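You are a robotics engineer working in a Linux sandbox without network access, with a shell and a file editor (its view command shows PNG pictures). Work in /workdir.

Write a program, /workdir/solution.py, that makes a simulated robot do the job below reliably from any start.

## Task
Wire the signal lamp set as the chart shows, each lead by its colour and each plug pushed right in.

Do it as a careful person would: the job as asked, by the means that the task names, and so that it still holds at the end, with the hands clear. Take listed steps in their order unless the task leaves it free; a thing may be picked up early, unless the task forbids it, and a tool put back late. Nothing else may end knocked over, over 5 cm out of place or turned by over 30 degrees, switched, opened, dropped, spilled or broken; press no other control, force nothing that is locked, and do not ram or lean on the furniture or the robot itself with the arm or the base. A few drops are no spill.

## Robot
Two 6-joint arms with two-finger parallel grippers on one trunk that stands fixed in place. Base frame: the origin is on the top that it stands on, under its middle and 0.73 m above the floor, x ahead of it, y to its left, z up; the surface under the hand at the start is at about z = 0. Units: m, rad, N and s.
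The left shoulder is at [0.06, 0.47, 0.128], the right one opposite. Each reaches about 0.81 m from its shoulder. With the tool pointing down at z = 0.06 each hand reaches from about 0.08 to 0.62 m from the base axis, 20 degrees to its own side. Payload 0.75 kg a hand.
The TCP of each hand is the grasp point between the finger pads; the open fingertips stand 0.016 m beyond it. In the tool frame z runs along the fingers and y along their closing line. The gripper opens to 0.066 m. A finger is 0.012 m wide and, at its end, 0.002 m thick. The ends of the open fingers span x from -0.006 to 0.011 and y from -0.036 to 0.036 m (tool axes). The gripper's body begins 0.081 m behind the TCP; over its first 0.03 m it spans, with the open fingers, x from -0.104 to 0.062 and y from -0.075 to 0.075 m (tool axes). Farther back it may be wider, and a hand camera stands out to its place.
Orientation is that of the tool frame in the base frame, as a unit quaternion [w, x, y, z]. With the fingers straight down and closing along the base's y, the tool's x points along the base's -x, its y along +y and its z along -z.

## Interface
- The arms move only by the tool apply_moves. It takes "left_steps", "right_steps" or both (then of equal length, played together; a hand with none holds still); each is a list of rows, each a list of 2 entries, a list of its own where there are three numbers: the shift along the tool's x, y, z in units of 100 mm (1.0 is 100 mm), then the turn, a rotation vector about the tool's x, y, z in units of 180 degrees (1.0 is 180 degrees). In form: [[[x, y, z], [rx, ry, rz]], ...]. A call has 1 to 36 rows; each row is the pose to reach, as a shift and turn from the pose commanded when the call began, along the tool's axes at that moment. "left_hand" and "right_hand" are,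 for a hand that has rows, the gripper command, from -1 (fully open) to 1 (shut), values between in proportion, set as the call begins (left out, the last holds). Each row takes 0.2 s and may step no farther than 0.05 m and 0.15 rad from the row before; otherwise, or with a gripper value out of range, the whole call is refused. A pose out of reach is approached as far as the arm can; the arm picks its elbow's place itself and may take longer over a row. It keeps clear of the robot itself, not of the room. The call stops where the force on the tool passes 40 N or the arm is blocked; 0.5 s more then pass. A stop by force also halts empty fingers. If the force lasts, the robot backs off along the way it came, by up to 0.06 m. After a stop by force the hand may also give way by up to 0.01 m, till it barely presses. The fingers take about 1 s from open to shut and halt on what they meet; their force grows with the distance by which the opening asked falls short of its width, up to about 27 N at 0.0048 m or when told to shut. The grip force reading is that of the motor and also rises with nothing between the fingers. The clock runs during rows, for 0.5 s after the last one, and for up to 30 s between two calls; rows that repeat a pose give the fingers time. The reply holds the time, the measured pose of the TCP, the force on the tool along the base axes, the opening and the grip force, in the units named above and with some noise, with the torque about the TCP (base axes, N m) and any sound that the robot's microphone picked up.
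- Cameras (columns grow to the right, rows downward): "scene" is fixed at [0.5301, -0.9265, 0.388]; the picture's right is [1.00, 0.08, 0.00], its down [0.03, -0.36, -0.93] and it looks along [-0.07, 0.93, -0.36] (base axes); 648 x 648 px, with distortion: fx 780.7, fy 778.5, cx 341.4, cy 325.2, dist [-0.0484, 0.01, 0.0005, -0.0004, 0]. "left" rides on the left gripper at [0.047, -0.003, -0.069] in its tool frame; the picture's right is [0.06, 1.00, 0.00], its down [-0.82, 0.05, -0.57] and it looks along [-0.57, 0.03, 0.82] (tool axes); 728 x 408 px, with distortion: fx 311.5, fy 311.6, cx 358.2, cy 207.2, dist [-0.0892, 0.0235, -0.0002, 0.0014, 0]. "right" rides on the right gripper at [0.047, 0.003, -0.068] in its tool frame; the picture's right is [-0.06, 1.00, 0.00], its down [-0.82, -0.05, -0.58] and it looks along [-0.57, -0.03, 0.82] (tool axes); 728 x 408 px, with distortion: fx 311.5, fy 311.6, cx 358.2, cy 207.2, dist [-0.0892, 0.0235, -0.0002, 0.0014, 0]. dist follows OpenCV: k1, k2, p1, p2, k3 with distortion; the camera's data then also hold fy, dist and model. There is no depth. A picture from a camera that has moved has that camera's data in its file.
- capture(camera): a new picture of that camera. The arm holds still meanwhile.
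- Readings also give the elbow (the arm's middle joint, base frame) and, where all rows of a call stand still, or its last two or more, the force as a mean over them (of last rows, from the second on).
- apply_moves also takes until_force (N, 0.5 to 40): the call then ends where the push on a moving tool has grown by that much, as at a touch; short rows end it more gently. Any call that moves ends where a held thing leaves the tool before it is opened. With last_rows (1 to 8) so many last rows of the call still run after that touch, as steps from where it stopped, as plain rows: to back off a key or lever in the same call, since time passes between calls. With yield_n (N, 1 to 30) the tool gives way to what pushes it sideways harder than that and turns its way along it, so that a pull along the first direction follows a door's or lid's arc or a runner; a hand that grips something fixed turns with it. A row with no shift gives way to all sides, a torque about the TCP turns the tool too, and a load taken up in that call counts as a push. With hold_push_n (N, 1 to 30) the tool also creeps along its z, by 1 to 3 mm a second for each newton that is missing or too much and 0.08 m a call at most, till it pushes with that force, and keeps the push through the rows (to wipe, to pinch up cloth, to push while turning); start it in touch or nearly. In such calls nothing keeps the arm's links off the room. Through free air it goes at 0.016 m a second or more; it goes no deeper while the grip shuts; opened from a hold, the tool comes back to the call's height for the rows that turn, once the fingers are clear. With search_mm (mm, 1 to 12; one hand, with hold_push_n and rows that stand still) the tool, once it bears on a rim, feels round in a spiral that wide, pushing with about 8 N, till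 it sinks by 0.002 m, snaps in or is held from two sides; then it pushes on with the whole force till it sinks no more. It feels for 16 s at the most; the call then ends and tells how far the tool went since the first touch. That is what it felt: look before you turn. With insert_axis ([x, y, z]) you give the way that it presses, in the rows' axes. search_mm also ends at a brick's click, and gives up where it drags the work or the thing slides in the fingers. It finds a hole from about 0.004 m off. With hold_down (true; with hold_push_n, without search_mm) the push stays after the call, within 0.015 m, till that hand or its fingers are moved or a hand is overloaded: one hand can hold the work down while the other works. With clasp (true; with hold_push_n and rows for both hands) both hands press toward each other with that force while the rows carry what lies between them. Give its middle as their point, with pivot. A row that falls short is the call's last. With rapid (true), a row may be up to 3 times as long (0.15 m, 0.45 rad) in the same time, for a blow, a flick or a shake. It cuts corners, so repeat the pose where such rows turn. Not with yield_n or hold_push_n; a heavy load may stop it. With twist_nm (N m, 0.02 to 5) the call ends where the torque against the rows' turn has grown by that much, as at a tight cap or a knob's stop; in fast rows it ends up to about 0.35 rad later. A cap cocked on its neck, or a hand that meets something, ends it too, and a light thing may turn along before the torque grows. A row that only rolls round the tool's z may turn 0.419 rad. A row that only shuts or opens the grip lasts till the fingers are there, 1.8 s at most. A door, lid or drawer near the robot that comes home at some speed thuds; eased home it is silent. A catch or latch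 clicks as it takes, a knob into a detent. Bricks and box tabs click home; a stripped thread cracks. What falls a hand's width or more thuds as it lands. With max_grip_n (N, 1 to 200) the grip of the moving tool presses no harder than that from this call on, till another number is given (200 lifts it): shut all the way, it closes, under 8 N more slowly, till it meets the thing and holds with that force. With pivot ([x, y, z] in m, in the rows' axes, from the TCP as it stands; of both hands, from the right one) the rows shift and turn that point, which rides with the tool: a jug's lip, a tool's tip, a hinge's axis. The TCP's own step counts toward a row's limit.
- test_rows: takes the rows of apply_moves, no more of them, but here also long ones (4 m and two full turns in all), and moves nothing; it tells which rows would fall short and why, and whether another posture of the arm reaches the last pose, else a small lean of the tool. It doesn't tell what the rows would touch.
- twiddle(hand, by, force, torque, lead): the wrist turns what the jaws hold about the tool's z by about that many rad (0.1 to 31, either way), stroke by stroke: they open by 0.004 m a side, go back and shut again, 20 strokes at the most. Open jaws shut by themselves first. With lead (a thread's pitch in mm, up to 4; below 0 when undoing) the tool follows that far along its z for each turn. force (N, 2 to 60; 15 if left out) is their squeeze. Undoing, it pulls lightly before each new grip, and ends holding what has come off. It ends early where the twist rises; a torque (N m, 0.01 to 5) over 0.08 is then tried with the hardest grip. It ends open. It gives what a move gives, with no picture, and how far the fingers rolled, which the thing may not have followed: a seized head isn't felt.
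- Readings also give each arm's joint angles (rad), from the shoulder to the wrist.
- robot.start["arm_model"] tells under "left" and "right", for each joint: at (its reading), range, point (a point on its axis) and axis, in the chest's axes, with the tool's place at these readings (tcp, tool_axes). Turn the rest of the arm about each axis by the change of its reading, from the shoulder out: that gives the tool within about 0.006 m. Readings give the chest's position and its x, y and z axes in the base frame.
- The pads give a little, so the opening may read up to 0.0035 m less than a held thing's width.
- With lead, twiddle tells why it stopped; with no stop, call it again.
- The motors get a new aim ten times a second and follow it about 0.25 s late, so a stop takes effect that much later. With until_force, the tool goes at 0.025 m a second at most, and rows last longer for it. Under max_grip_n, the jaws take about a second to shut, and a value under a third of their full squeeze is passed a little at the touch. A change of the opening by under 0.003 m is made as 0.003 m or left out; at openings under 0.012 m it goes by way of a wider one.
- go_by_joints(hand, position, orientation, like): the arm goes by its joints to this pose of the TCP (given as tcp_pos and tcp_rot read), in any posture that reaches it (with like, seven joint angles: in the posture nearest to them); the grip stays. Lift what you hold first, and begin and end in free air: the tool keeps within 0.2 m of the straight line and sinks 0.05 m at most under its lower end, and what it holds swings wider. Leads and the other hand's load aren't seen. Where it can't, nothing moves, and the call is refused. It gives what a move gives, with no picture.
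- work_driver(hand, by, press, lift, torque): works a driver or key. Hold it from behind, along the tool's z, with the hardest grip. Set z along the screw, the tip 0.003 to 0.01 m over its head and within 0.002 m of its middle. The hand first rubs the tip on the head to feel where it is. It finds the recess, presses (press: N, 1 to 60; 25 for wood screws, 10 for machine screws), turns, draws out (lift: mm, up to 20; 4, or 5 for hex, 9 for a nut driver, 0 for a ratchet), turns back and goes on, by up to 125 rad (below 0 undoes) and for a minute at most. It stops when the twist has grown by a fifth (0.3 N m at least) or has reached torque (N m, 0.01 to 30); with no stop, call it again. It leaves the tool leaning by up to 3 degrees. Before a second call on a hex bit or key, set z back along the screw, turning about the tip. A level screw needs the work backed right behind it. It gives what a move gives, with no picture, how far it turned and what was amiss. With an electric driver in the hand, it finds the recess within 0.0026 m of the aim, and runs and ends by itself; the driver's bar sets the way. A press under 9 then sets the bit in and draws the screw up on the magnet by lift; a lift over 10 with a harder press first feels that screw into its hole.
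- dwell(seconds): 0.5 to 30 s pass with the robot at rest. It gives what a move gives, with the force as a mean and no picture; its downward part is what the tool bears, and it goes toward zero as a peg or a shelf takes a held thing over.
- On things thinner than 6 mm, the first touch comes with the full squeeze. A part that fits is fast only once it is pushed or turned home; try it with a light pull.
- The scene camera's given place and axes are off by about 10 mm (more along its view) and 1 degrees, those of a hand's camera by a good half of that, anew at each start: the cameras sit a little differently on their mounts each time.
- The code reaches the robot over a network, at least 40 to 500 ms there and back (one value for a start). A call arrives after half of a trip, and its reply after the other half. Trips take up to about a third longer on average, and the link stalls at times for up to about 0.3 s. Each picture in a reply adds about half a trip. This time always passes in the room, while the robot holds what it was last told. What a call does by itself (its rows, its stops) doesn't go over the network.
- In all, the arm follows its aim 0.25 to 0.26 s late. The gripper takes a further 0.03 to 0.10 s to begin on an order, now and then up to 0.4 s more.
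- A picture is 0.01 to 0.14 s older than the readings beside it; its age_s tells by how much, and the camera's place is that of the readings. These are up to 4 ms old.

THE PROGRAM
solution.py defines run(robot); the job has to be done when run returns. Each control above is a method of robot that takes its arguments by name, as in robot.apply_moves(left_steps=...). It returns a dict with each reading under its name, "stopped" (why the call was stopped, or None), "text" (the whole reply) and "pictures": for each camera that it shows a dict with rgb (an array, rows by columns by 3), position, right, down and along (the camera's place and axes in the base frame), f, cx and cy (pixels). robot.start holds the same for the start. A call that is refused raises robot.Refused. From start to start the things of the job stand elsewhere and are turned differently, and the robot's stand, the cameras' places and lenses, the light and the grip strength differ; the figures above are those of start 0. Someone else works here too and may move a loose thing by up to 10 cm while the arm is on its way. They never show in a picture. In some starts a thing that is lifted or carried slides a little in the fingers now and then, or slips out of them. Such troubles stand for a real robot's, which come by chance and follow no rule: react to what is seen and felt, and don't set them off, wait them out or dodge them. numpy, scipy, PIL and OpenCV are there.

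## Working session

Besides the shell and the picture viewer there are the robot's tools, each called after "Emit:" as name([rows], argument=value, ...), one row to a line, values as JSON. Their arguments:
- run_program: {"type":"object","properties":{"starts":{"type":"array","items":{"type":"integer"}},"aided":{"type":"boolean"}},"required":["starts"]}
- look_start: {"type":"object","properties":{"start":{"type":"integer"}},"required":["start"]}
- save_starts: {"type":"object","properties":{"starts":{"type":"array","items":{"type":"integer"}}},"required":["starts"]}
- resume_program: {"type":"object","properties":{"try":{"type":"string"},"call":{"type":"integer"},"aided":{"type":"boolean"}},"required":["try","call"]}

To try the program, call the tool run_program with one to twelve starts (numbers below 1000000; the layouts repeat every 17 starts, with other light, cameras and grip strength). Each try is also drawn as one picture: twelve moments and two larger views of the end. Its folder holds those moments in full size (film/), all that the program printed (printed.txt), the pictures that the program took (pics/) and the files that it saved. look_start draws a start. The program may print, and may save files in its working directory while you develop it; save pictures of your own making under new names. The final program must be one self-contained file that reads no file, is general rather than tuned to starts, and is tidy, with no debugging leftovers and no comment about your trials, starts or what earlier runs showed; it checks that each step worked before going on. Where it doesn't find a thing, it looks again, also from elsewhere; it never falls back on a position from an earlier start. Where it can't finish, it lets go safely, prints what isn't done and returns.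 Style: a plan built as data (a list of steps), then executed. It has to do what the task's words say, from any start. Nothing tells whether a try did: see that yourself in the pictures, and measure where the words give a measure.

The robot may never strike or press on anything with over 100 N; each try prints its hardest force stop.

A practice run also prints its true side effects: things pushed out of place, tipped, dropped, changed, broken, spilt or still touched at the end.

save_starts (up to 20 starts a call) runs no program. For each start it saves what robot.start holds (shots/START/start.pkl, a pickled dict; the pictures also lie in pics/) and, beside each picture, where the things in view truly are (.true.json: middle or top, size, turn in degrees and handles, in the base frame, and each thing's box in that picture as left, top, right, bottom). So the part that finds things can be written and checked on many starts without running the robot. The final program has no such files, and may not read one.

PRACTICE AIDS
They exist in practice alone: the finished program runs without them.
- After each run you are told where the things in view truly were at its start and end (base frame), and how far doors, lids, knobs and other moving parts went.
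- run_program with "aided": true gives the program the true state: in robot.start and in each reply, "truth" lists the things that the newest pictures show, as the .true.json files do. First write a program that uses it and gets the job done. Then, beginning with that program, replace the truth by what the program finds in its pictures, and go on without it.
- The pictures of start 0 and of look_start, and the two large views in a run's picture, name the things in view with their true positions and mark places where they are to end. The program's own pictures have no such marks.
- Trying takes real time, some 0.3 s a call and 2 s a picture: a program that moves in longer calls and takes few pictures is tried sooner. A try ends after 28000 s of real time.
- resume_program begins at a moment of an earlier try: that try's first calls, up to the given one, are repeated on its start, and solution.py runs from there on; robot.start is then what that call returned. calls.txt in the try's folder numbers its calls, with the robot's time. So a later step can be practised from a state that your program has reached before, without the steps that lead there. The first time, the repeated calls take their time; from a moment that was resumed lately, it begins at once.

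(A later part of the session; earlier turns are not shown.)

```bash
cd /workdir && cmp solution.py snap/final070.py && echo same && ls runs/070_start265 && cat runs/070_start265/printed.txt && cat raw.py callof.py && sed -n 235,400p runs/070_start265/calls.txt | cut -c1-170
```

```text
same
calls.txt
film
film.png
pics
printed.txt
solution.py
Trying to push the yellow plug in BUZZER IN right in: the plug did not snap home
Trying to push the yellow plug in BUZZER IN right in: the plug did not snap home
Trying to push the yellow plug in BUZZER IN right in: the plug did not snap home
All plugs are in and have snapped home.
# raw.py RUN:start n n ... [x0.6] [c] : pictures of a final-build run (c = crop middle)
from dev import *
d=sorted(glob.glob(f'runs/{sys.argv[1].replace(":","_start")}'))[0];ims=[];sc=[float(i[1:]) for i in sys.argv[2:] if i[0]=='x']
for n in sys.argv[2:]:
    if n.isdigit():
        im=cv2.imread(glob.glob(f'{d}/pics/{int(n):03d}_*.png')[0])[:,:,::-1].copy()
        if im.shape[0]>500: im=cv2.resize(im,(408,408),interpolation=cv2.INTER_AREA)
        elif 'c' in sys.argv: im=im[:300,200:520].copy()
        cv2.putText(im,n,(5,im.shape[0]-8),0,.7,(0,255,0),2);ims.append(im)
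sheet(ims,cols=4 if 'c' in sys.argv else 3,scale=sc[0] if sc else .6)
# callof.py RUN:start pic.. : call numbers of the captures behind a final build's pictures
import sys,glob,os
d=glob.glob('runs/'+sys.argv[1].replace(':','_start'))[0]
P=[os.path.basename(f)[:-4] for f in sorted(glob.glob(d+'/pics/*.png')) if not os.path.basename(f).startswith('000')]
C=[int(l.split()[0]) for l in open(d+'/calls.txt') if 'capture' in l]
print(len(P),len(C),[(p,c) for p,c in zip(P,C) if str(int(p.split('_')[0])) in sys.argv[2:]])
235 454.4 s capture
236 460.6 s apply_moves
237 460.6 s capture
238 466.9 s apply_moves
239 469.0 s apply_moves
240 469.1 s capture
241 474.7 s apply_moves
242 478.3 s apply_moves
243 478.4 s capture
244 487.4 s apply_moves
245 489.2 s apply_moves
246 489.3 s capture
247 491.3 s apply_moves
248 493.3 s apply_moves
249 494.9 s apply_moves
250 496.0 s apply_moves
251 497.2 s apply_moves
252 498.8 s apply_moves
253 498.9 s capture
254 506.6 s apply_moves
255 508.5 s apply_moves
256 510.7 s apply_moves
257 512.5 s apply_moves
258 514.3 s apply_moves
259 514.4 s capture
260 516.4 s apply_moves
261 517.7 s apply_moves
262 519.0 s apply_moves
263 519.1 s capture
264 525.2 s apply_moves
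265 525.3 s capture
266 531.6 s apply_moves
267 534.4 s apply_moves
268 534.4 s capture
269 535.9 s apply_moves
270 535.9 s capture
271 539.4 s apply_moves
272 541.0 s apply_moves
273 541.1 s capture
274 542.7 s apply_moves
275 542.8 s capture
276 546.9 s apply_moves
277 548.4 s apply_moves
278 548.5 s capture
279 550.2 s apply_moves
280 550.2 s capture
281 553.7 s apply_moves
282 555.3 s apply_moves
283 555.4 s capture
284 557.0 s apply_moves
285 557.1 s capture
286 560.2 s apply_moves
287 561.8 s apply_moves
288 561.9 s capture
289 563.3 s apply_moves
290 563.4 s capture
291 565.7 s apply_moves
292 567.7 s apply_moves
293 568.8 s apply_moves
294 570.0 s apply_moves
295 570.1 s capture
296 571.5 s apply_moves
297 572.7 s apply_moves
298 573.9 s apply_moves
299 575.1 s apply_moves
300 576.1 s apply_moves
301 577.0 s apply_moves
302 579.0 s apply_moves
303 581.0 s apply_moves
304 582.0 s apply_moves
305 583.4 s apply_moves
306 584.6 s apply_moves
307 585.8 s apply_moves
308 586.9 s apply_moves
309 588.1 s apply_moves
310 589.3 s apply_moves
311 590.5 s apply_moves
312 591.7 s apply_moves
313 592.7 s apply_moves
314 594.2 s apply_moves
315 599.2 s apply_moves
316 600.4 s apply_moves
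317 601.6 s apply_moves
318 602.8 s apply_moves
319 608.0 s apply_moves
320 608.1 s capture
321 612.2 s apply_moves
322 612.2 s capture
323 614.2 s apply_moves
324 616.2 s apply_moves
325 617.2 s apply_moves
326 618.4 s apply_moves
327 619.5 s apply_moves
328 620.7 s apply_moves
329 621.9 s apply_moves
330 623.1 s apply_moves
331 624.3 s apply_moves
332 625.5 s apply_moves
333 626.6 s apply_moves
334 627.8 s apply_moves
335 629.0 s apply_moves
336 630.2 s apply_moves
337 631.4 s apply_moves
338 632.6 s apply_moves
339 633.8 s apply_moves
340 634.8 s apply_moves
341 636.4 s apply_moves
342 641.2 s apply_moves
343 642.4 s apply_moves
344 643.2 s apply_moves
345 644.3 s apply_moves
346 649.6 s apply_moves
347 649.7 s capture
348 653.7 s apply_moves
349 653.8 s capture
350 655.8 s apply_moves
351 657.7 s apply_moves
352 658.9 s apply_moves
353 660.1 s apply_moves
354 661.3 s apply_moves
355 662.5 s apply_moves
356 663.6 s apply_moves
357 664.8 s apply_moves
358 666.0 s apply_moves
359 667.2 s apply_moves
360 668.4 s apply_moves
361 669.6 s apply_moves
362 670.7 s apply_moves
363 671.9 s apply_moves
364 673.1 s apply_moves
365 674.3 s apply_moves
366 675.7 s apply_moves
367 676.7 s apply_moves
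368 678.2 s apply_moves
369 683.0 s apply_moves
370 684.2 s apply_moves
371 685.0 s apply_moves
372 686.2 s apply_moves
373 686.3 s capture
374 690.1 s apply_moves
375 690.2 s capture
376 695.6 s apply_moves
377 695.7 s capture
378 702.8 s apply_moves
379 702.9 s capture
380 704.9 s apply_moves
381 706.9 s apply_moves
382 708.4 s apply_moves
383 709.6 s apply_moves
384 710.8 s apply_moves
385 712.4 s apply_moves
386 712.5 s capture
387 720.7 s apply_moves
388 724.3 s apply_moves
389 726.3 s apply_moves
390 727.2 s apply_moves
391 729.0 s apply_moves
392 729.1 s capture
393 736.2 s apply_moves
394 736.3 s capture
395 742.8 s apply_moves
396 742.9 s capture
397 744.8 s apply_moves
398 746.8 s apply_moves
399 748.8 s apply_moves
400 750.4 s apply_moves
```

View /workdir/runs/070_start265/film.png

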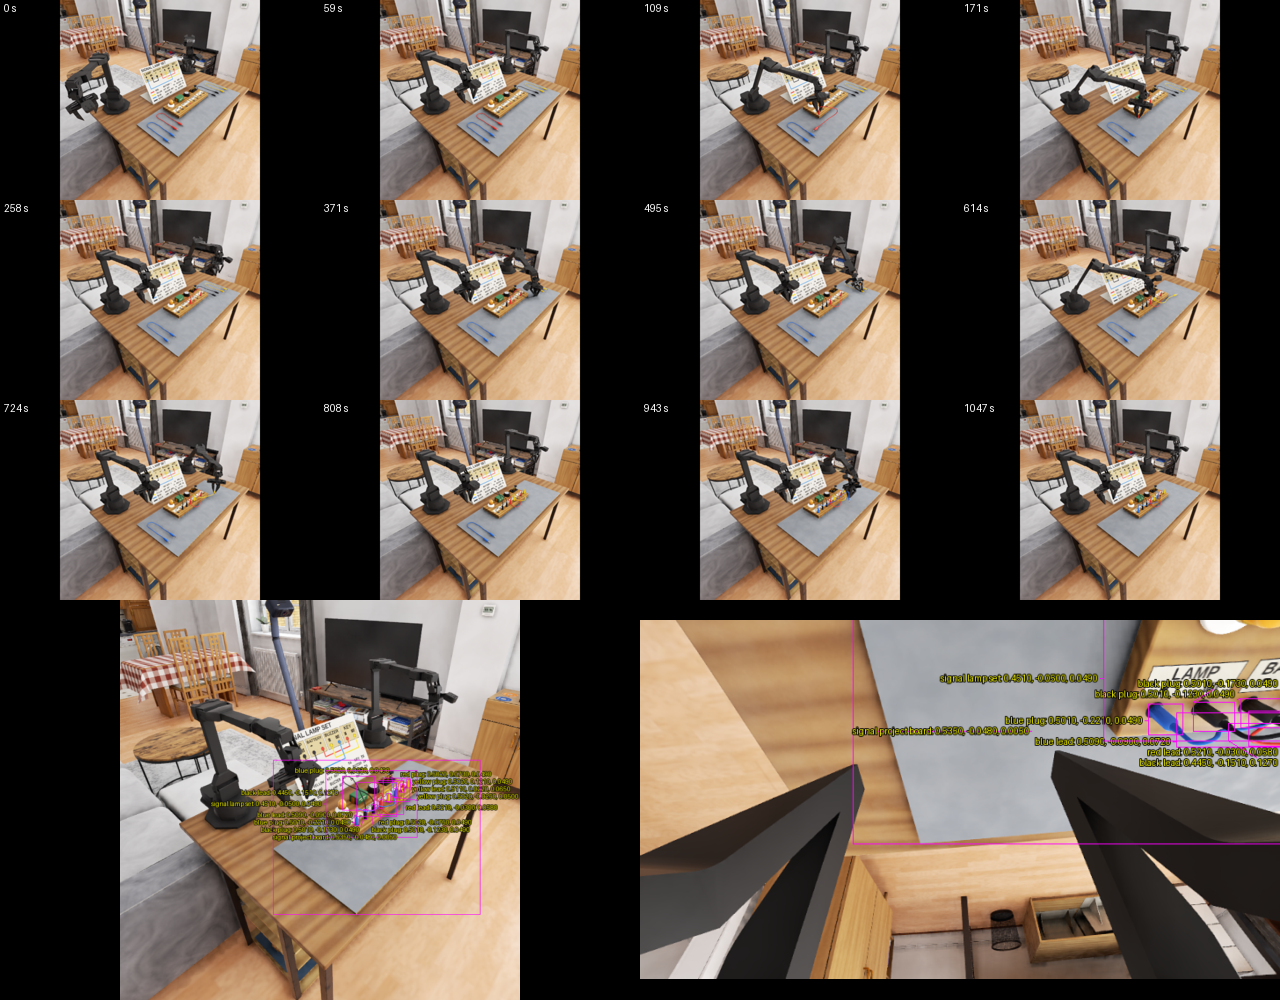

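```bash
cd /workdir && python - <<'E'
import glob,os
d='runs/070_start265'
P=[os.path.basename(f)[:-4] for f in sorted(glob.glob(d+'/pics/*.png')) if not os.path.basename(f).startswith('000')]
C=[int(l.split()[0]) for l in open(d+'/calls.txt') if 'capture' in l]
print(len(P),len(C))
print([(p,c) for p,c in zip(P,C) if 230<c<380 or c>520])
E
sed -n 530,575p runs/070_start265/calls.txt | tr '\n' ';'
```

```text
128 128
[('270_scene', 235), ('272_right', 237), ('275_scene', 240), ('278_left', 243), ('281_left', 246), ('289_left', 253), ('295_left', 259), ('299_left', 263), ('302_scene', 265), ('305_left', 268), ('307_left', 270), ('310_left', 273), ('312_left', 275), ('315_left', 278), ('317_left', 280), ('321_left', 283), ('323_left', 285), ('326_left', 288), ('328_left', 290), ('333_left', 295), ('359_right', 320), ('361_right', 322), ('388_right', 347), ('390_right', 349), ('415_scene', 373), ('417_left', 375), ('419_left', 377), ('421_left', 379), ('567_left', 521), ('570_left', 524), ('572_left', 526), ('575_left', 529), ('577_left', 531), ('585_left', 539), ('597_right', 550), ('599_right', 552), ('601_right', 554), ('618_right', 571)]
530 976.7 s apply_moves;531 976.8 s capture;532 979.1 s apply_moves;533 981.1 s apply_moves;534 983.1 s apply_moves;535 984.3 s apply_moves;536 985.4 s apply_moves;537 986.6 s apply_moves;538 987.8 s apply_moves;539 987.9 s capture;540 989.3 s apply_moves;541 990.5 s apply_moves;542 991.7 s apply_moves;543 992.9 s apply_moves;544 994.1 s apply_moves;545 995.2 s apply_moves;546 996.2 s apply_moves;547 997.8 s apply_moves;548 1002.6 s apply_moves;549 1007.2 s apply_moves;550 1007.3 s capture;551 1011.0 s apply_moves;552 1011.1 s capture;553 1015.0 s apply_moves;554 1015.1 s capture;555 1017.0 s apply_moves;556 1019.0 s apply_moves;557 1020.0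 s apply_moves;558 1021.2 s apply_moves;559 1022.3 s apply_moves;560 1023.5 s apply_moves;561 1024.7 s apply_moves;562 1025.9 s apply_moves;563 1027.1 s apply_moves;564 1028.3 s apply_moves;565 1029.4 s apply_moves;566 1030.6 s apply_moves;567 1031.6 s apply_moves;568 1033.2 s apply_moves;569 1038.0 s apply_moves;570 1042.8 s apply_moves;571 1042.9 s capture;572 1047.2 s apply_moves;
```

```bash
cd /workdir && python raw.py 070:265 307 312 317 323 328 333 359 361 388 390 599 601 c x1.0
```

```text
(no output)
```

View /workdir/v/a.png

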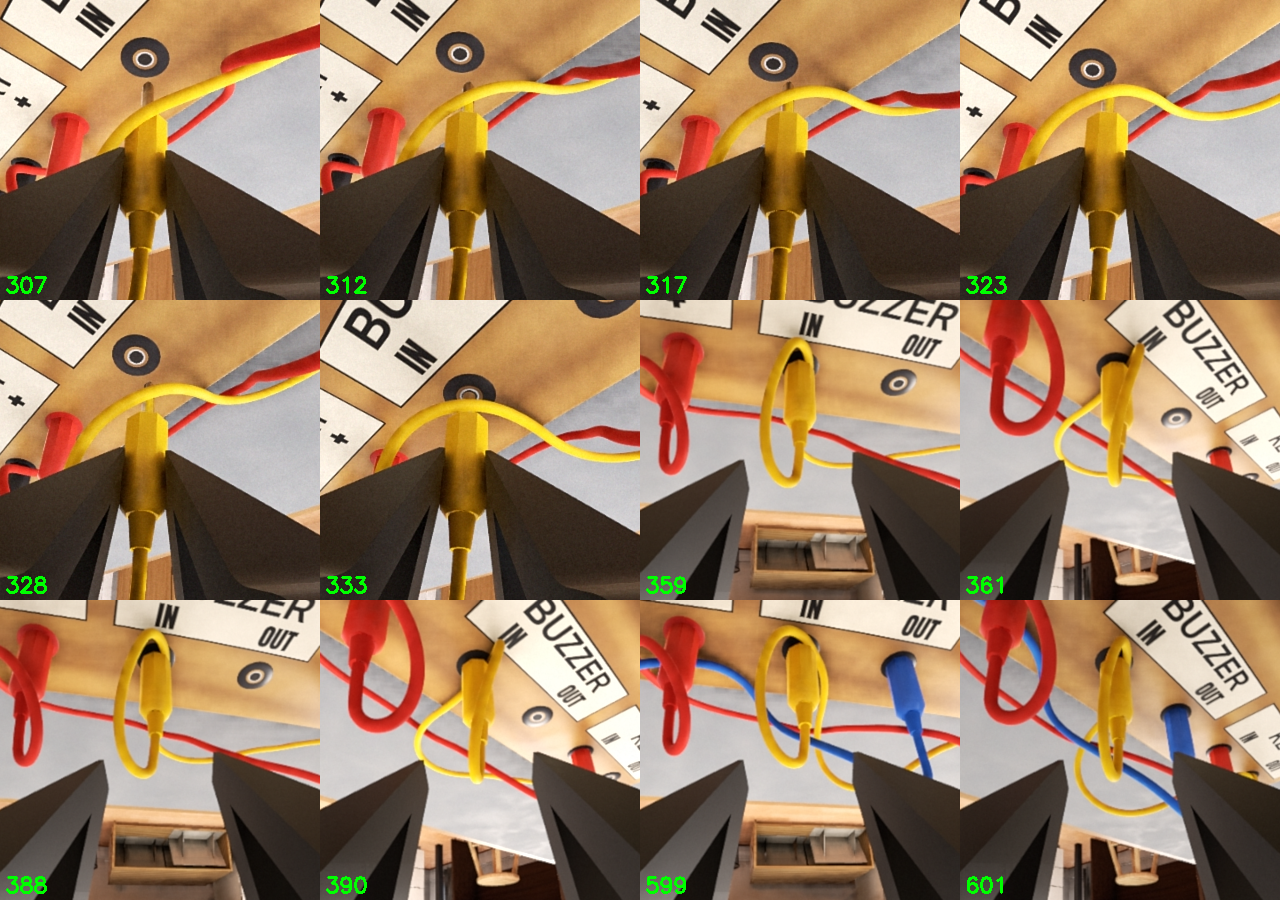

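```bash
cd /workdir && python - <<'E'
import glob,re,random
used={int(re.search(r'start(\d+)',d).group(1)) for d in glob.glob('runs/*start*')}|{int(d.split('/')[-1]) for d in glob.glob('shots/*') if d.split('/')[-1].isdigit()}
random.seed(71);out=[]
for lay in (12,10,8,9,6,14):
    while True:
        n=random.randrange(1000,999999)
        if n%17==lay and n not in used: out.append(n);break
print(out,[n for n in (266,268,270,271,272,273) if n in used])
E
```

```text
[204216, 26360, 367293, 636931, 932558, 697218] []
```

Emit:
run_program(starts=[266,268,270,271,272,273,204216,26360,367293,636931,932558,697218], aided=false)

```text
start 266: the program ran to its end; ended at 838 s after 436 calls; force stops 0; side effects: none; picture: runs/071_start266/film.png
truly, at the start (base frame, m): red lead middle [0.43, -0.221, 0.012]; red plug middle [0.54, -0.262, 0.015], turned 83.0 degrees; red plug middle [0.547, -0.206, 0.015], turned 83.0 degrees; yellow lead middle [0.523, 0.413, 0.012]; yellow plug middle [0.634, 0.372, 0.015], turned 83.0 degrees; yellow plug middle [0.641, 0.427, 0.015], turned 83.0 degrees; blue lead middle [0.441, -0.333, 0.012]; blue plug middle [0.553, -0.374, 0.015], turned 83.0 degrees; blue plug middle [0.559, -0.318, 0.015], turned 83.0 degrees; black lead middle [0.486, 0.306, 0.012]; black plug middle [0.597, 0.265, 0.015], turned 83.0 degrees; black plug middle [0.603, 0.321, 0.015], turned 83.0 degrees; wiring chart middle [0.207, -0.028, 0.133], turned 82.0 degrees; signal lamp set middle [0.452, 0.043, 0.049], turned 83.0 degrees; signal project board middle [0.536, 0.034, 0.005], turned 83.0 degrees
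truly, at the end (base frame, m): red lead middle [0.523, 0.063, 0.052]; red plug middle [0.515, 0.16, 0.049], turned -140.0 degrees; red plug middle [0.498, 0.013, 0.049], turned -25.0 degrees; yellow lead middle [0.539, 0.111, 0.058]; yellow plug middle [0.504, 0.062, 0.049], turned -148.0 degrees; yellow plug middle [0.521, 0.207, 0.049], turned -42.0 degrees; blue lead middle [0.509, 0.003, 0.065]; blue plug middle [0.509, 0.11, 0.049], turned -117.0 degrees; blue plug middle [0.481, -0.132, 0.049], turned -36.0 degrees; black lead middle [0.43, -0.041, 0.114]; black plug middle [0.493, -0.035, 0.049], turned 156.0 degrees; black plug middle [0.487, -0.085, 0.049], turned 106.0 degrees; signal lamp set middle [0.451, 0.043, 0.049], turned 83.0 degrees
All plugs are in and have snapped home.

start 268: the program ran to its end; ended at 875 s after 436 calls; force stops 0; side effects: none; picture: runs/071_start268/film.png
truly, at the start (base frame, m): red lead middle [0.474, -0.243, 0.012]; red plug middle [0.59, -0.261, 0.015], turned 95.0 degrees; red plug middle [0.586, -0.205, 0.015], turned 95.0 degrees; yellow lead middle [0.438, 0.396, 0.012]; yellow plug middle [0.555, 0.378, 0.015], turned 95.0 degrees; yellow plug middle [0.55, 0.434, 0.015], turned 95.0 degrees; blue lead middle [0.508, -0.35, 0.012]; blue plug middle [0.625, -0.368, 0.015], turned 95.0 degrees; blue plug middle [0.62, -0.313, 0.015], turned 95.0 degrees; black lead middle [0.423, 0.285, 0.012]; black plug middle [0.54, 0.267, 0.015], turned 95.0 degrees; black plug middle [0.535, 0.322, 0.015], turned 95.0 degrees; wiring chart middle [0.173, -0.033, 0.133], turned 98.0 degrees; signal lamp set middle [0.442, 0.02, 0.049], turned 95.0 degrees; signal project board middle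 [0.527, 0.028, 0.005], turned 95.0 degrees
truly, at the end (base frame, m): red lead middle [0.511, 0.042, 0.052]; red plug middle [0.481, 0.147, 0.049], turned 11.0 degrees; red plug middle [0.494, 0.0, 0.049], turned 1.0 degrees; yellow lead middle [0.519, 0.113, 0.061]; yellow plug middle [0.49, 0.049, 0.049], turned -136.0 degrees; yellow plug middle [0.477, 0.195, 0.049], turned -5.0 degrees; blue lead middle [0.493, -0.02, 0.069]; blue plug middle [0.485, 0.097, 0.049], turned -66.0 degrees; blue plug middle [0.506, -0.146, 0.049], turned -22.0 degrees; black lead middle [0.462, -0.06, 0.145]; black plug middle [0.498, -0.048, 0.049], turned 167.0 degrees; black plug middle [0.502, -0.098, 0.049], turned 116.0 degrees; signal lamp set middle [0.442, 0.02, 0.049], turned 95.0 degrees
All plugs are in and have snapped home.

start 270: the program ran to its end; ended at 818 s after 433 calls; force stops 0; side effects: none; picture: runs/071_start270/film.png
truly, at the start (base frame, m): red lead middle [0.417, -0.329, 0.012]; red plug middle [0.531, -0.359, 0.015], turned 89.0 degrees; red plug middle [0.532, -0.304, 0.015], turned 89.0 degrees; yellow lead middle [0.453, 0.311, 0.012]; yellow plug middle [0.567, 0.28, 0.015], turned 89.0 degrees; yellow plug middle [0.568, 0.336, 0.015], turned 89.0 degrees; blue lead middle [0.438, -0.439, 0.012]; blue plug middle [0.553, -0.47, 0.015], turned 89.0 degrees; blue plug middle [0.554, -0.414, 0.015], turned 89.0 degrees; black lead middle [0.425, 0.201, 0.012]; black plug middle [0.539, 0.17, 0.015], turned 89.0 degrees; black plug middle [0.541, 0.226, 0.015], turned 89.0 degrees; wiring chart middle [0.17, 0.049, 0.133], turned 91.0 degrees; signal lamp set middle [0.415, -0.063, 0.049], turned 89.0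 degrees; signal project board middle [0.5, -0.066, 0.005], turned 89.0 degrees
truly, at the end (base frame, m): red lead middle [0.488, -0.004, 0.051]; red plug middle [0.467, 0.058, 0.049], turned -132.0 degrees; red plug middle [0.463, -0.09, 0.049], turned -5.0 degrees; yellow lead middle [0.499, 0.02, 0.062]; yellow plug middle [0.465, -0.04, 0.049], turned -148.0 degrees; yellow plug middle [0.469, 0.106, 0.049], turned -15.0 degrees; blue lead middle [0.467, -0.09, 0.074]; blue plug middle [0.466, 0.008, 0.049], turned 109.0 degrees; blue plug middle [0.459, -0.236, 0.049], turned -29.0 degrees; black lead middle [0.471, -0.107, 0.074]; black plug middle [0.462, -0.138, 0.049], turned 163.0 degrees; black plug middle [0.46, -0.188, 0.049], turned 130.0 degrees; signal lamp set middle [0.414, -0.064, 0.049], turned 88.0 degrees; signal project board middle [0.499, -0.066, 0.005], turned 89.0 degrees
All plugs are in and have snapped home.

start 271: the program ran to its end; ended at 900 s after 415 calls; force stops 0; side effects: none; picture: runs/071_start271/film.png
truly, at the start (base frame, m): red lead middle [0.431, -0.283, 0.012]; red plug middle [0.547, -0.303, 0.015], turned 94.0 degrees; red plug middle [0.543, -0.247, 0.015], turned 94.0 degrees; yellow lead middle [0.405, 0.357, 0.012]; yellow plug middle [0.522, 0.337, 0.015], turned 94.0 degrees; yellow plug middle [0.518, 0.393, 0.015], turned 94.0 degrees; blue lead middle [0.463, -0.391, 0.012]; blue plug middle [0.58, -0.411, 0.015], turned 94.0 degrees; blue plug middle [0.576, -0.355, 0.015], turned 94.0 degrees; black lead middle [0.388, 0.245, 0.012]; black plug middle [0.505, 0.225, 0.015], turned 94.0 degrees; black plug middle [0.501, 0.281, 0.015], turned 94.0 degrees; wiring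 chart middle [0.18, 0.005, 0.133], turned 95.0 degrees; signal lamp set middle [0.403, -0.019, 0.049], turned 94.0 degrees; signal project board middle [0.488, -0.013, 0.005], turned 94.0 degrees
truly, at the end (base frame, m): red lead middle [0.405, 0.06, 0.074]; red plug middle [0.443, 0.107, 0.049], turned -124.0 degrees; red plug middle [0.454, -0.04, 0.049], turned -13.0 degrees; yellow lead middle [0.473, 0.07, 0.062]; yellow plug middle [0.45, 0.01, 0.049], turned -134.0 degrees; yellow plug middle [0.439, 0.155, 0.049], turned -32.0 degrees; blue lead middle [0.468, -0.057, 0.068]; blue plug middle [0.447, 0.058, 0.049], turned -106.0 degrees; blue plug middle [0.465, -0.186, 0.049], turned -25.0 degrees; black lead middle [0.476, -0.072, 0.061]; black plug middle [0.458, -0.088, 0.049], turned 154.0 degrees; black plug middle [0.461, -0.138, 0.049], turned -105.0 degrees; signal lamp set middle [0.402, -0.019, 0.049], turned 94.0 degrees
All plugs are in and have snapped home.

start 272: the program ran to its end; ended at 919 s after 443 calls; force stops 0; side effects: none; picture: runs/071_start272/film.png
truly, at the start (base frame, m): red lead middle [0.368, -0.309, 0.012]; red plug middle [0.477, -0.355, 0.015], turned 81.0 degrees; red plug middle [0.486, -0.3, 0.015], turned 81.0 degrees; yellow lead middle [0.492, 0.32, 0.012]; yellow plug middle [0.601, 0.273, 0.015], turned 81.0 degrees; yellow plug middle [0.61, 0.329, 0.015], turned 81.0 degrees; blue lead middle [0.375, -0.421, 0.012]; blue plug middle [0.484, -0.468, 0.015], turned 81.0 degrees; blue plug middle [0.493, -0.412, 0.015], turned 81.0 degrees; black lead middle [0.449, 0.215, 0.012]; black plug middle [0.558, 0.169, 0.015], turned 81.0 degrees; black plug middle [0.567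, 0.224, 0.015], turned 81.0 degrees; signal lamp set middle [0.403, -0.046, 0.049], turned 81.0 degrees; wiring chart middle [0.16, -0.028, 0.133], turned 81.0 degrees; signal project board middle [0.487, -0.06, 0.005], turned 81.0 degrees
truly, at the end (base frame, m): red lead middle [0.408, 0.02, 0.077]; red plug middle [0.472, 0.068, 0.049], turned -141.0 degrees; red plug middle [0.447, -0.078, 0.049], turned -35.0 degrees; yellow lead middle [0.494, 0.018, 0.058]; yellow plug middle [0.456, -0.029, 0.049], turned -147.0 degrees; yellow plug middle [0.479, 0.115, 0.049], turned -44.0 degrees; blue lead middle [0.45, -0.079, 0.069]; blue plug middle [0.464, 0.018, 0.049], turned 110.0 degrees; blue plug middle [0.424, -0.223, 0.049], turned -29.0 degrees; black lead middle [0.369, -0.15, 0.082]; black plug middle [0.44, -0.126, 0.049], turned 163.0 degrees; black plug middle [0.432, -0.175, 0.049], turned -149.0 degrees; signal lamp set middle [0.402, -0.046, 0.049], turned 81.0 degrees; signal project board middle [0.486, -0.06, 0.005], turned 81.0 degrees
All plugs are in and have snapped home.

start 273: the program ran to its end; ended at 835 s after 413 calls; force stops 0; side effects: none; picture: runs/071_start273/film.png
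truly, at the start (base frame, m): red lead middle [0.382, -0.283, 0.012]; red plug middle [0.493, -0.322, 0.015], turned 84.0 degrees; red plug middle [0.499, -0.267, 0.015], turned 84.0 degrees; yellow lead middle [0.468, 0.352, 0.012]; yellow plug middle [0.579, 0.312, 0.015], turned 84.0 degrees; yellow plug middle [0.585, 0.368, 0.015], turned 84.0 degrees; blue lead middle [0.395, -0.395, 0.012]; blue plug middle [0.507, -0.434, 0.015], turned 84.0 degrees; blue plug middle [0.512, -0.379, 0.015], turned 84.0 degrees; black lead middle [0.432, 0.245, 0.012]; black plug middle [0.543, 0.205, 0.015], turned 84.0 degrees; black plug middle [0.549, 0.261, 0.015], turned 84.0 degrees; wiring chart middle [0.158, -0.084, 0.133], turned 86.0 degrees; signal lamp set middle [0.401, -0.018, 0.049], turned 84.0 degrees; signal project board middle [0.485, -0.027, 0.005], turned 84.0 degrees
truly, at the end (base frame, m): red lead middle [0.414, 0.053, 0.073]; red plug middle [0.462, 0.099, 0.049], turned -110.0 degrees; red plug middle [0.447, -0.048, 0.049], turned -30.0 degrees; yellow lead middle [0.486, 0.055, 0.061]; yellow plug middle [0.452, 0.002, 0.049], turned -145.0 degrees; yellow plug middle [0.466, 0.147, 0.049], turned -41.0 degrees; blue lead middle [0.443, -0.068, 0.073]; blue plug middle [0.457, 0.05, 0.049], turned -116.0 degrees; blue plug middle [0.432, -0.193, 0.049], turned -30.0 degrees; black lead middle [0.376, -0.124, 0.107]; black plug middle [0.442, -0.096, 0.049], turned 159.0 degrees; black plug middle [0.437, -0.145, 0.049], turned -154.0 degrees; wiring chart middle [0.158, -0.084, 0.133], turned 86.0 degrees; signal lamp set middle [0.4, -0.018, 0.049], turned 84.0 degrees
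All plugs are in and have snapped home.

start 204216: the program ran to its end; ended at 865 s after 416 calls; force stops 0; side effects: none; picture: runs/071_start204216/film.png
truly, at the start (base frame, m): red lead middle [0.389, -0.29, 0.012]; red plug middle [0.499, -0.334, 0.015], turned 82.0 degrees; red plug middle [0.506, -0.279, 0.015], turned 82.0 degrees; yellow lead middle [0.497, 0.341, 0.012]; yellow plug middle [0.607, 0.297, 0.015], turned 82.0 degrees; yellow plug middle [0.615, 0.352, 0.015], turned 82.0 degrees; blue lead middle [0.398, -0.403, 0.012]; blue plug middle [0.508, -0.447, 0.015], turned 82.0 degrees; blue plug middle [0.516, -0.391, 0.015], turned 82.0 degrees; black lead middle [0.457, 0.235, 0.012]; black plug middle [0.567, 0.191, 0.015], turned 82.0 degrees; black plug middle [0.575, 0.247, 0.015], turned 82.0 degrees; wiring chart middle [0.188, 0.08, 0.133], turned 79.0 degrees; signal lamp set middle [0.417, -0.027, 0.049], turned 82.0 degrees; signal project board middle [0.501, -0.039, 0.005], turned 82.0 degrees
truly, at the end (base frame, m): red lead middle [0.502, 0.017, 0.057]; red plug middle [0.483, 0.088, 0.049], turned -180.0 degrees; red plug middle [0.463, -0.058, 0.049], turned -28.0 degrees; yellow lead middle [0.419, 0.073, 0.094]; yellow plug middle [0.469, -0.009, 0.049], turned 133.0 degrees; yellow plug middle [0.489, 0.136, 0.049], turned 177.0 degrees; blue lead middle [0.474, -0.085, 0.064]; blue plug middle [0.476, 0.039, 0.049], turned -125.0 degrees; blue plug middle [0.443, -0.203, 0.049], turned -39.0 degrees; black lead middle [0.476, -0.072, 0.065]; black plug middle [0.456, -0.106, 0.049], turned 143.0 degrees; black plug middle [0.449, -0.155, 0.049], turned 98.0 degrees; wiring chart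 middle [0.188, 0.08, 0.133], turned 79.0 degrees; signal lamp set middle [0.417, -0.027, 0.049], turned 82.0 degrees
All plugs are in and have snapped home.

start 26360: the program ran to its end; ended at 921 s after 454 calls; force stops 0; side effects: none; picture: runs/071_start26360/film.png
truly, at the start (base frame, m): red lead middle [0.46, -0.314, 0.012]; red plug middle [0.575, -0.341, 0.015], turned 90.0 degrees; red plug middle [0.575, -0.285, 0.015], turned 90.0 degrees; yellow lead middle [0.476, 0.326, 0.012]; yellow plug middle [0.591, 0.299, 0.015], turned 90.0 degrees; yellow plug middle [0.591, 0.355, 0.015], turned 90.0 degrees; blue lead middle [0.486, -0.424, 0.012]; blue plug middle [0.601, -0.451, 0.015], turned 90.0 degrees; blue plug middle [0.601, -0.395, 0.015], turned 90.0 degrees; black lead middle [0.452, 0.216, 0.012]; black plug middle [0.567, 0.189, 0.015], turned 90.0 degrees; black plug middle [0.567, 0.245, 0.015], turned 90.0 degrees; wiring chart middle [0.179, -0.038, 0.133], turned 87.0 degrees; signal lamp set middle [0.45, -0.049, 0.049], turned 90.0 degrees; signal project board middle [0.535, -0.048, 0.005], turned 90.0 degrees
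truly, at the end (base frame, m): red lead middle [0.513, -0.025, 0.057]; red plug middle [0.498, 0.075, 0.049], turned -132.0 degrees; red plug middle [0.499, -0.073, 0.049], turned -22.0 degrees; yellow lead middle [0.533, 0.038, 0.062]; yellow plug middle [0.499, -0.023, 0.049], turned -117.0 degrees; yellow plug middle [0.497, 0.123, 0.049], turned -13.0 degrees; blue lead middle [0.507, -0.086, 0.07]; blue plug middle [0.498, 0.025, 0.049], turned -111.0 degrees; blue plug middle [0.501, -0.219, 0.049], turned -32.0 degrees; black lead middle [0.442, -0.145, 0.125]; black plug middle [0.5, -0.121, 0.049], turned 164.0 degrees; black plug middle [0.5, -0.171, 0.049], turned 110.0 degrees; signal lamp set middle [0.449, -0.049, 0.049], turned 91.0 degrees; signal project board middle [0.535, -0.048, 0.005], turned 90.0 degrees
All plugs are in and have snapped home.

start 367293: the program ran to its end; ended at 812 s after 426 calls; force stops 0; side effects: none; picture: runs/071_start367293/film.png
truly, at the start (base frame, m): red lead middle [0.374, -0.273, 0.012]; red plug middle [0.481, -0.324, 0.015], turned 78.0 degrees; red plug middle [0.493, -0.269, 0.015], turned 78.0 degrees; yellow lead middle [0.527, 0.349, 0.012]; yellow plug middle [0.634, 0.298, 0.015], turned 78.0 degrees; yellow plug middle [0.646, 0.352, 0.015], turned 78.0 degrees; blue lead middle [0.376, -0.385, 0.012]; blue plug middle [0.482, -0.437, 0.015], turned 78.0 degrees; blue plug middle [0.494, -0.382, 0.015], turned 78.0 degrees; black lead middle [0.48, 0.247, 0.012]; black plug middle [0.587, 0.195, 0.015], turned 78.0 degrees; black plug middle [0.598, 0.25, 0.015], turned 78.0 degrees; signal lamp set middle [0.421, -0.012, 0.049], turned 78.0 degrees; wiring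 chart middle [0.178, 0.059, 0.133], turned 79.0 degrees; signal project board middle [0.504, -0.03, 0.005], turned 78.0 degrees
truly, at the end (base frame, m): red lead middle [0.507, 0.038, 0.062]; red plug middle [0.495, 0.098, 0.049], turned 175.0 degrees; red plug middle [0.464, -0.047, 0.049], turned -35.0 degrees; yellow lead middle [0.517, 0.054, 0.06]; yellow plug middle [0.475, 0.002, 0.049], turned -151.0 degrees; yellow plug middle [0.505, 0.145, 0.049], turned -44.0 degrees; blue lead middle [0.466, -0.065, 0.075]; blue plug middle [0.485, 0.049, 0.049], turned -122.0 degrees; blue plug middle [0.434, -0.19, 0.049], turned -35.0 degrees; black lead middle [0.477, -0.084, 0.052]; black plug middle [0.454, -0.094, 0.049], turned 151.0 degrees; black plug middle [0.444, -0.143, 0.049], turned 163.0 degrees
All plugs are in and have snapped home.

start 636931: the program ran to its end; ended at 838 s after 432 calls; force stops 0; side effects: none; picture: runs/071_start636931/film.png
truly, at the start (base frame, m): red lead middle [0.436, -0.248, 0.012]; red plug middle [0.551, -0.276, 0.015], turned 90.0 degrees; red plug middle [0.551, -0.22, 0.015], turned 90.0 degrees; yellow lead middle [0.455, 0.392, 0.012]; yellow plug middle [0.57, 0.364, 0.015], turned 90.0 degrees; yellow plug middle [0.57, 0.42, 0.015], turned 90.0 degrees; blue lead middle [0.461, -0.358, 0.012]; blue plug middle [0.576, -0.386, 0.015], turned 90.0 degrees; blue plug middle [0.576, -0.33, 0.015], turned 90.0 degrees; black lead middle [0.43, 0.282, 0.012]; black plug middle [0.545, 0.254, 0.015], turned 90.0 degrees; black plug middle [0.545, 0.31, 0.015], turned 90.0 degrees; signal lamp set middle [0.427, 0.017, 0.049], turned 90.0 degrees; wiring chart middle [0.168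, -0.083, 0.133], turned 91.0 degrees; signal project board middle [0.512, 0.017, 0.005], turned 90.0 degrees
truly, at the end (base frame, m): red lead middle [0.496, 0.041, 0.052]; red plug middle [0.477, 0.14, 0.049], turned -100.0 degrees; red plug middle [0.477, -0.008, 0.049], turned -26.0 degrees; yellow lead middle [0.506, 0.1, 0.061]; yellow plug middle [0.477, 0.042, 0.049], turned -139.0 degrees; yellow plug middle [0.476, 0.188, 0.049], turned -35.0 degrees; blue lead middle [0.492, -0.031, 0.061]; blue plug middle [0.477, 0.09, 0.049], turned -114.0 degrees; blue plug middle [0.477, -0.154, 0.049], turned -27.0 degrees; black lead middle [0.41, -0.081, 0.095]; black plug middle [0.477, -0.056, 0.049], turned 164.0 degrees; black plug middle [0.477, -0.106, 0.049], turned -152.0 degrees; wiring chart middle [0.168, -0.083, 0.133], turned 91.0 degrees
All plugs are in and have snapped home.

start 932558: the program ran to its end; ended at 1166 s after 572 calls; force stops 0; side effects: none; picture: runs/071_start932558/film.png
truly, at the start (base frame, m): red lead middle [0.419, -0.321, 0.012]; red plug middle [0.532, -0.357, 0.015], turned 86.0 degrees; red plug middle [0.536, -0.301, 0.015], turned 86.0 degrees; yellow lead middle [0.483, 0.316, 0.012]; yellow plug middle [0.596, 0.28, 0.015], turned 86.0 degrees; yellow plug middle [0.6, 0.336, 0.015], turned 86.0 degrees; blue lead middle [0.436, -0.432, 0.012]; blue plug middle [0.549, -0.468, 0.015], turned 86.0 degrees; blue plug middle [0.553, -0.412, 0.015], turned 86.0 degrees; black lead middle [0.451, 0.208, 0.012]; black plug middle [0.563, 0.172, 0.015], turned 86.0 degrees; black plug middle [0.567, 0.228, 0.015], turned 86.0 degrees; wiring chart middle [0.176, -0.018, 0.133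], turned 90.0 degrees; signal lamp set middle [0.429, -0.056, 0.049], turned 86.0 degrees; signal project board middle [0.514, -0.062, 0.005], turned 86.0 degrees
truly, at the end (base frame, m): red lead middle [0.509, -0.007, 0.053]; red plug middle [0.487, 0.063, 0.049], turned -134.0 degrees; red plug middle [0.477, -0.084, 0.049], turned -3.0 degrees; yellow lead middle [0.516, 0.016, 0.057]; yellow plug middle [0.48, -0.034, 0.049], turned -143.0 degrees; yellow plug middle [0.49, 0.111, 0.049], turned -38.0 degrees; blue lead middle [0.49, -0.102, 0.064]; blue plug middle [0.483, 0.014, 0.049], turned -131.0 degrees; blue plug middle [0.467, -0.23, 0.049], turned -32.0 degrees; black lead middle [0.495, -0.113, 0.075]; black plug middle [0.473, -0.132, 0.049], turned 166.0 degrees; black plug middle [0.47, -0.182, 0.049], turned -144.0 degrees; signal lamp set middle [0.428, -0.056, 0.049], turned 86.0 degrees; signal project board middle [0.513, -0.062, 0.005], turned 86.0 degrees
Trying to put a black plug into LAMP OUT: the left hand was stopped: stopped in row 1 (right hand): the held thing left the tool; the commanded pose is now the measured one
Trying to put a black plug into LAMP OUT: the plug slipped from the fingers
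All plugs are in and have snapped home.

start 697218: the program ran to its end; ended at 904 s after 453 calls; force stops 0; side effects: none; picture: runs/071_start697218/film.png
truly, at the start (base frame, m): red lead middle [0.427, -0.287, 0.012]; red plug middle [0.54, -0.321, 0.015], turned 87.0 degrees; red plug middle [0.543, -0.265, 0.015], turned 87.0 degrees; yellow lead middle [0.48, 0.351, 0.012]; yellow plug middle [0.594, 0.317, 0.015], turned 87.0 degrees; yellow plug middle [0.597, 0.373, 0.015], turned 87.0 degrees; blue lead middle [0.445, -0.398, 0.012]; blue plug middle [0.559, -0.432, 0.015], turned 87.0 degrees; blue plug middle [0.562, -0.376, 0.015], turned 87.0 degrees; black lead middle [0.45, 0.242, 0.012]; black plug middle [0.563, 0.208, 0.015], turned 87.0 degrees; black plug middle [0.566, 0.264, 0.015], turned 87.0 degrees; wiring chart middle [0.189, -0.049, 0.133], turned 89.0 degrees; signal lamp set middle [0.432, -0.022, 0.049], turned 87.0 degrees; signal project board middle [0.517, -0.027, 0.005], turned 87.0 degrees
truly, at the end (base frame, m): red lead middle [0.506, 0.043, 0.053]; red plug middle [0.488, 0.098, 0.049], turned -129.0 degrees; red plug middle [0.48, -0.05, 0.049], turned -6.0 degrees; yellow lead middle [0.516, 0.059, 0.062]; yellow plug middle [0.483, 0.0, 0.049], turned -141.0 degrees; yellow plug middle [0.491, 0.146, 0.049], turned -33.0 degrees; blue lead middle [0.496, -0.075, 0.061]; blue plug middle [0.485, 0.048, 0.049], turned -114.0 degrees; blue plug middle [0.473, -0.195, 0.049], turned -34.0 degrees; black lead middle [0.495, -0.07, 0.063]; black plug middle [0.478, -0.098, 0.049], turned 148.0 degrees; black plug middle [0.475, -0.147, 0.049], turned 161.0 degrees; signal lamp set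 middle [0.432, -0.022, 0.049], turned 87.0 degrees; wiring chart middle [0.189, -0.049, 0.133], turned 89.0 degrees
All plugs are in and have snapped home.
```

```bash
cd /workdir && cmp solution.py snap/final070.py && cmp solution.py runs/071_start932558/solution.py && echo same && python - <<'E'
import glob,os
d='runs/071_start932558'
P=[os.path.basename(f)[:-4] for f in sorted(glob.glob(d+'/pics/*.png')) if not os.path.basename(f).startswith('000')]
C=[int(l.split()[0]) for l in open(d+'/calls.txt') if 'capture' in l]
print([(p,c) for p,c in zip(P,C) if 170<c<380])
E
grep -v "apply_moves$\|capture$" runs/071_start932558/calls.txt | head
```

```text
same
[('205_scene', 172), ('207_left', 174), ('209_left', 176), ('217_left', 183), ('219_left', 185), ('221_right', 187), ('232_scene', 197), ('235_left', 200), ('239_right', 203), ('242_left', 206), ('245_right', 209), ('247_right', 211), ('263_scene', 225), ('267_left', 229), ('270_right', 232), ('274_right', 235), ('281_right', 242), ('287_right', 248), ('292_right', 252), ('298_right', 258), ('302_right', 262), ('309_right', 268), ('313_right', 272), ('319_right', 278), ('323_right', 282), ('325_scene', 284), ('328_right', 287), ('330_right', 289), ('337_right', 296), ('340_right', 299), ('349_right', 307), ('352_right', 310), ('360_right', 318), ('363_right', 321), ('370_right', 328), ('373_right', 331), ('381_right', 338), ('384_right', 341), ('390_right', 347), ('406_scene', 362), ('408_right', 364), ('411_scene', 367), ('414_left', 370), ('417_left', 373)]
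```

View /workdir/runs/071_start932558/film.png

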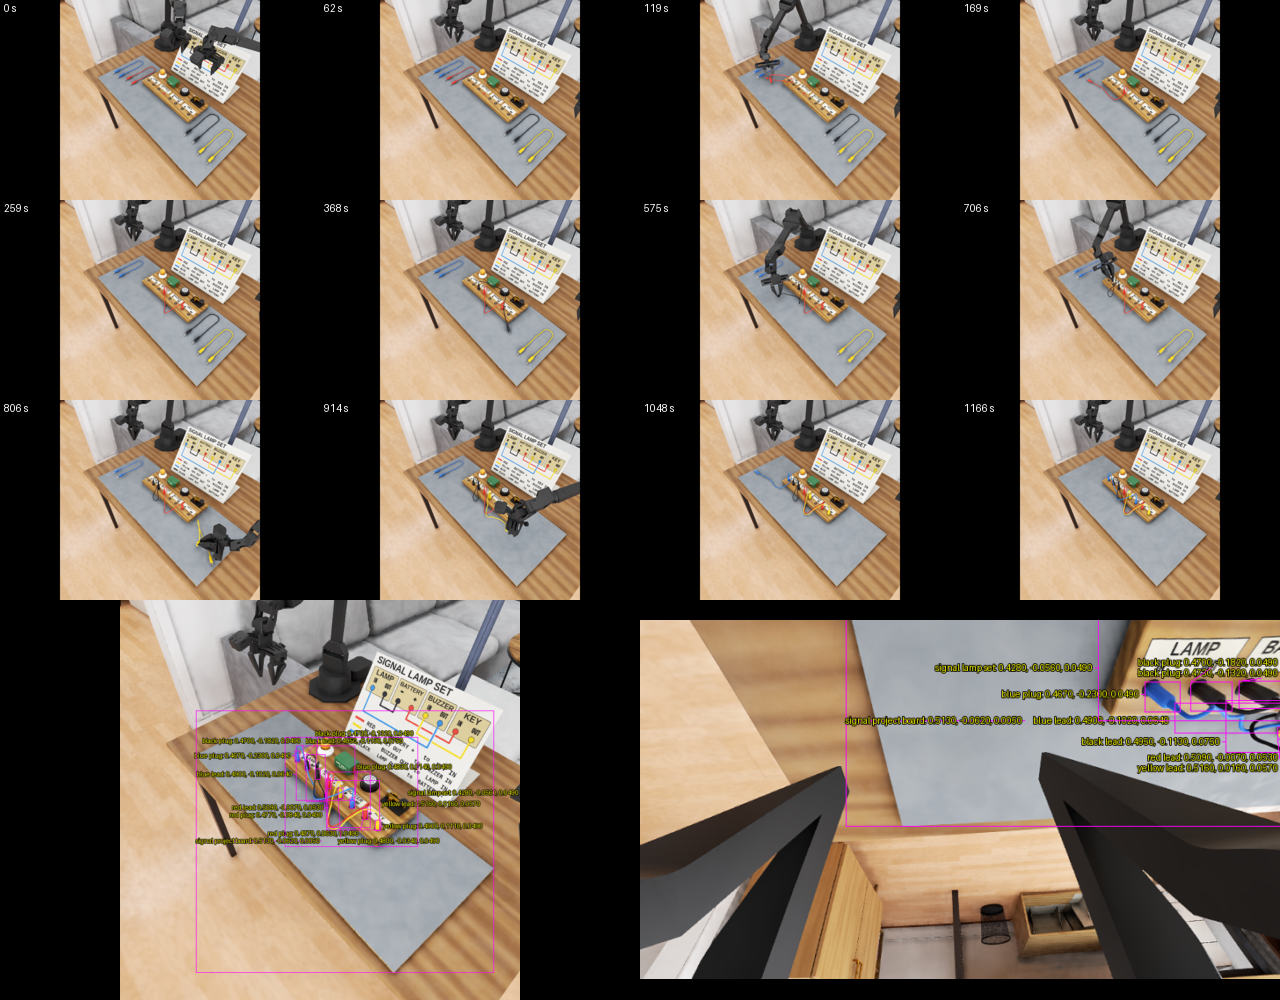

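```bash
cd /workdir && python raw.py 071:932558 219 221 232 235 239 245 247 263 270 x0.55 && grep -n -i "start\b\|trial\|debug\|todo\|run [0-9]" solution.py | head -20 && python - <<'E'
import ast,re
s=open('/workdir/solution.py').read();t=ast.parse(s)
names=[n.name for n in ast.walk(t) if isinstance(n,(ast.FunctionDef,ast.ClassDef))]+[x.id for n in t.body if isinstance(n,ast.Assign) for tg in n.targets for x in ast.walk(tg) if isinstance(x,ast.Name)]
print('unused:',[n for n in set(names) if len(re.findall(r'\b'+n+r'\b',s))<2])
print('imports:',[ast.unparse(n) for n in ast.walk(t) if isinstance(n,(ast.Import,ast.ImportFrom))])
E
```

```text
228:def fit_outline(field, clear, outline, start, spread, reaches, contrast, now=None):
234:    start, spread = np.array(start, float), np.array(spread, float)
235:    now = start if now is None else now
260:                                     slopes.T @ (weight * gaps) + (start - now) / spread)
499:# The eight-sided body, the sleeve, the pin and the cord's start, as rings: place and radius.
804:        self.model = robot.start["arm_model"][side]
805:        self.linkage = Linkage(self.model, np.array(robot.start["chest position"]))
812:        self.note(robot.start)
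unused: ['run']
imports: ['from collections import namedtuple', 'from copy import copy', 'import cv2', 'import numpy as np', 'from scipy import ndimage', 'from scipy.spatial.transform import Rotation']
```

View /workdir/v/a.png

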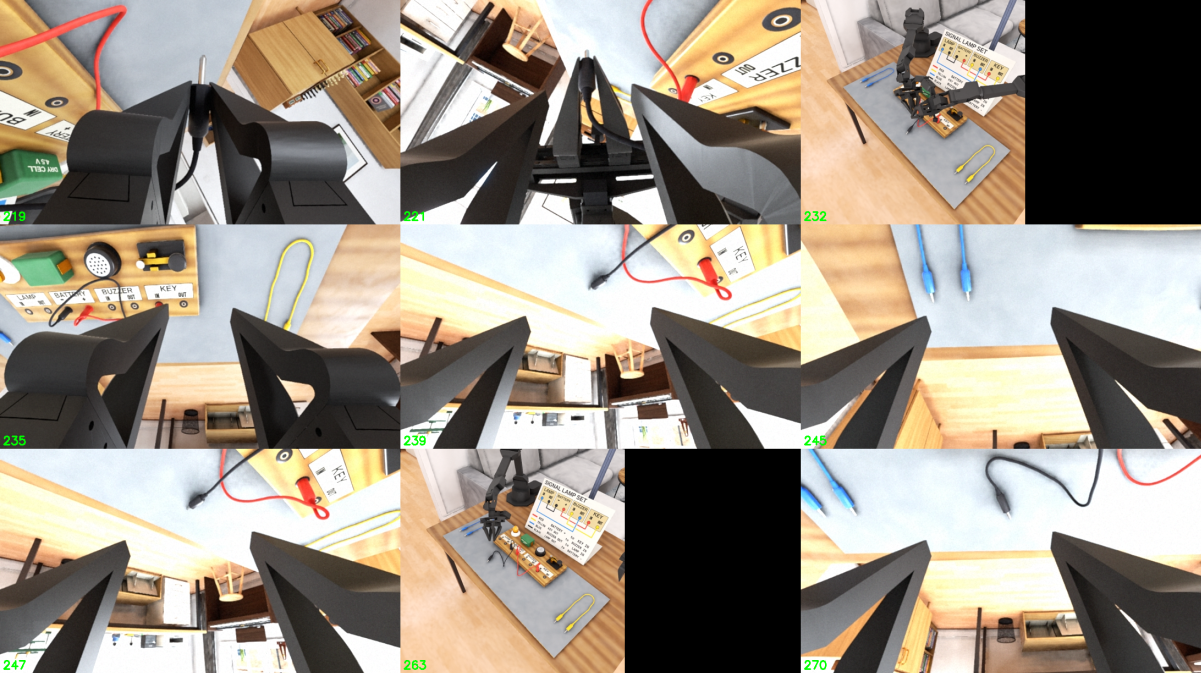

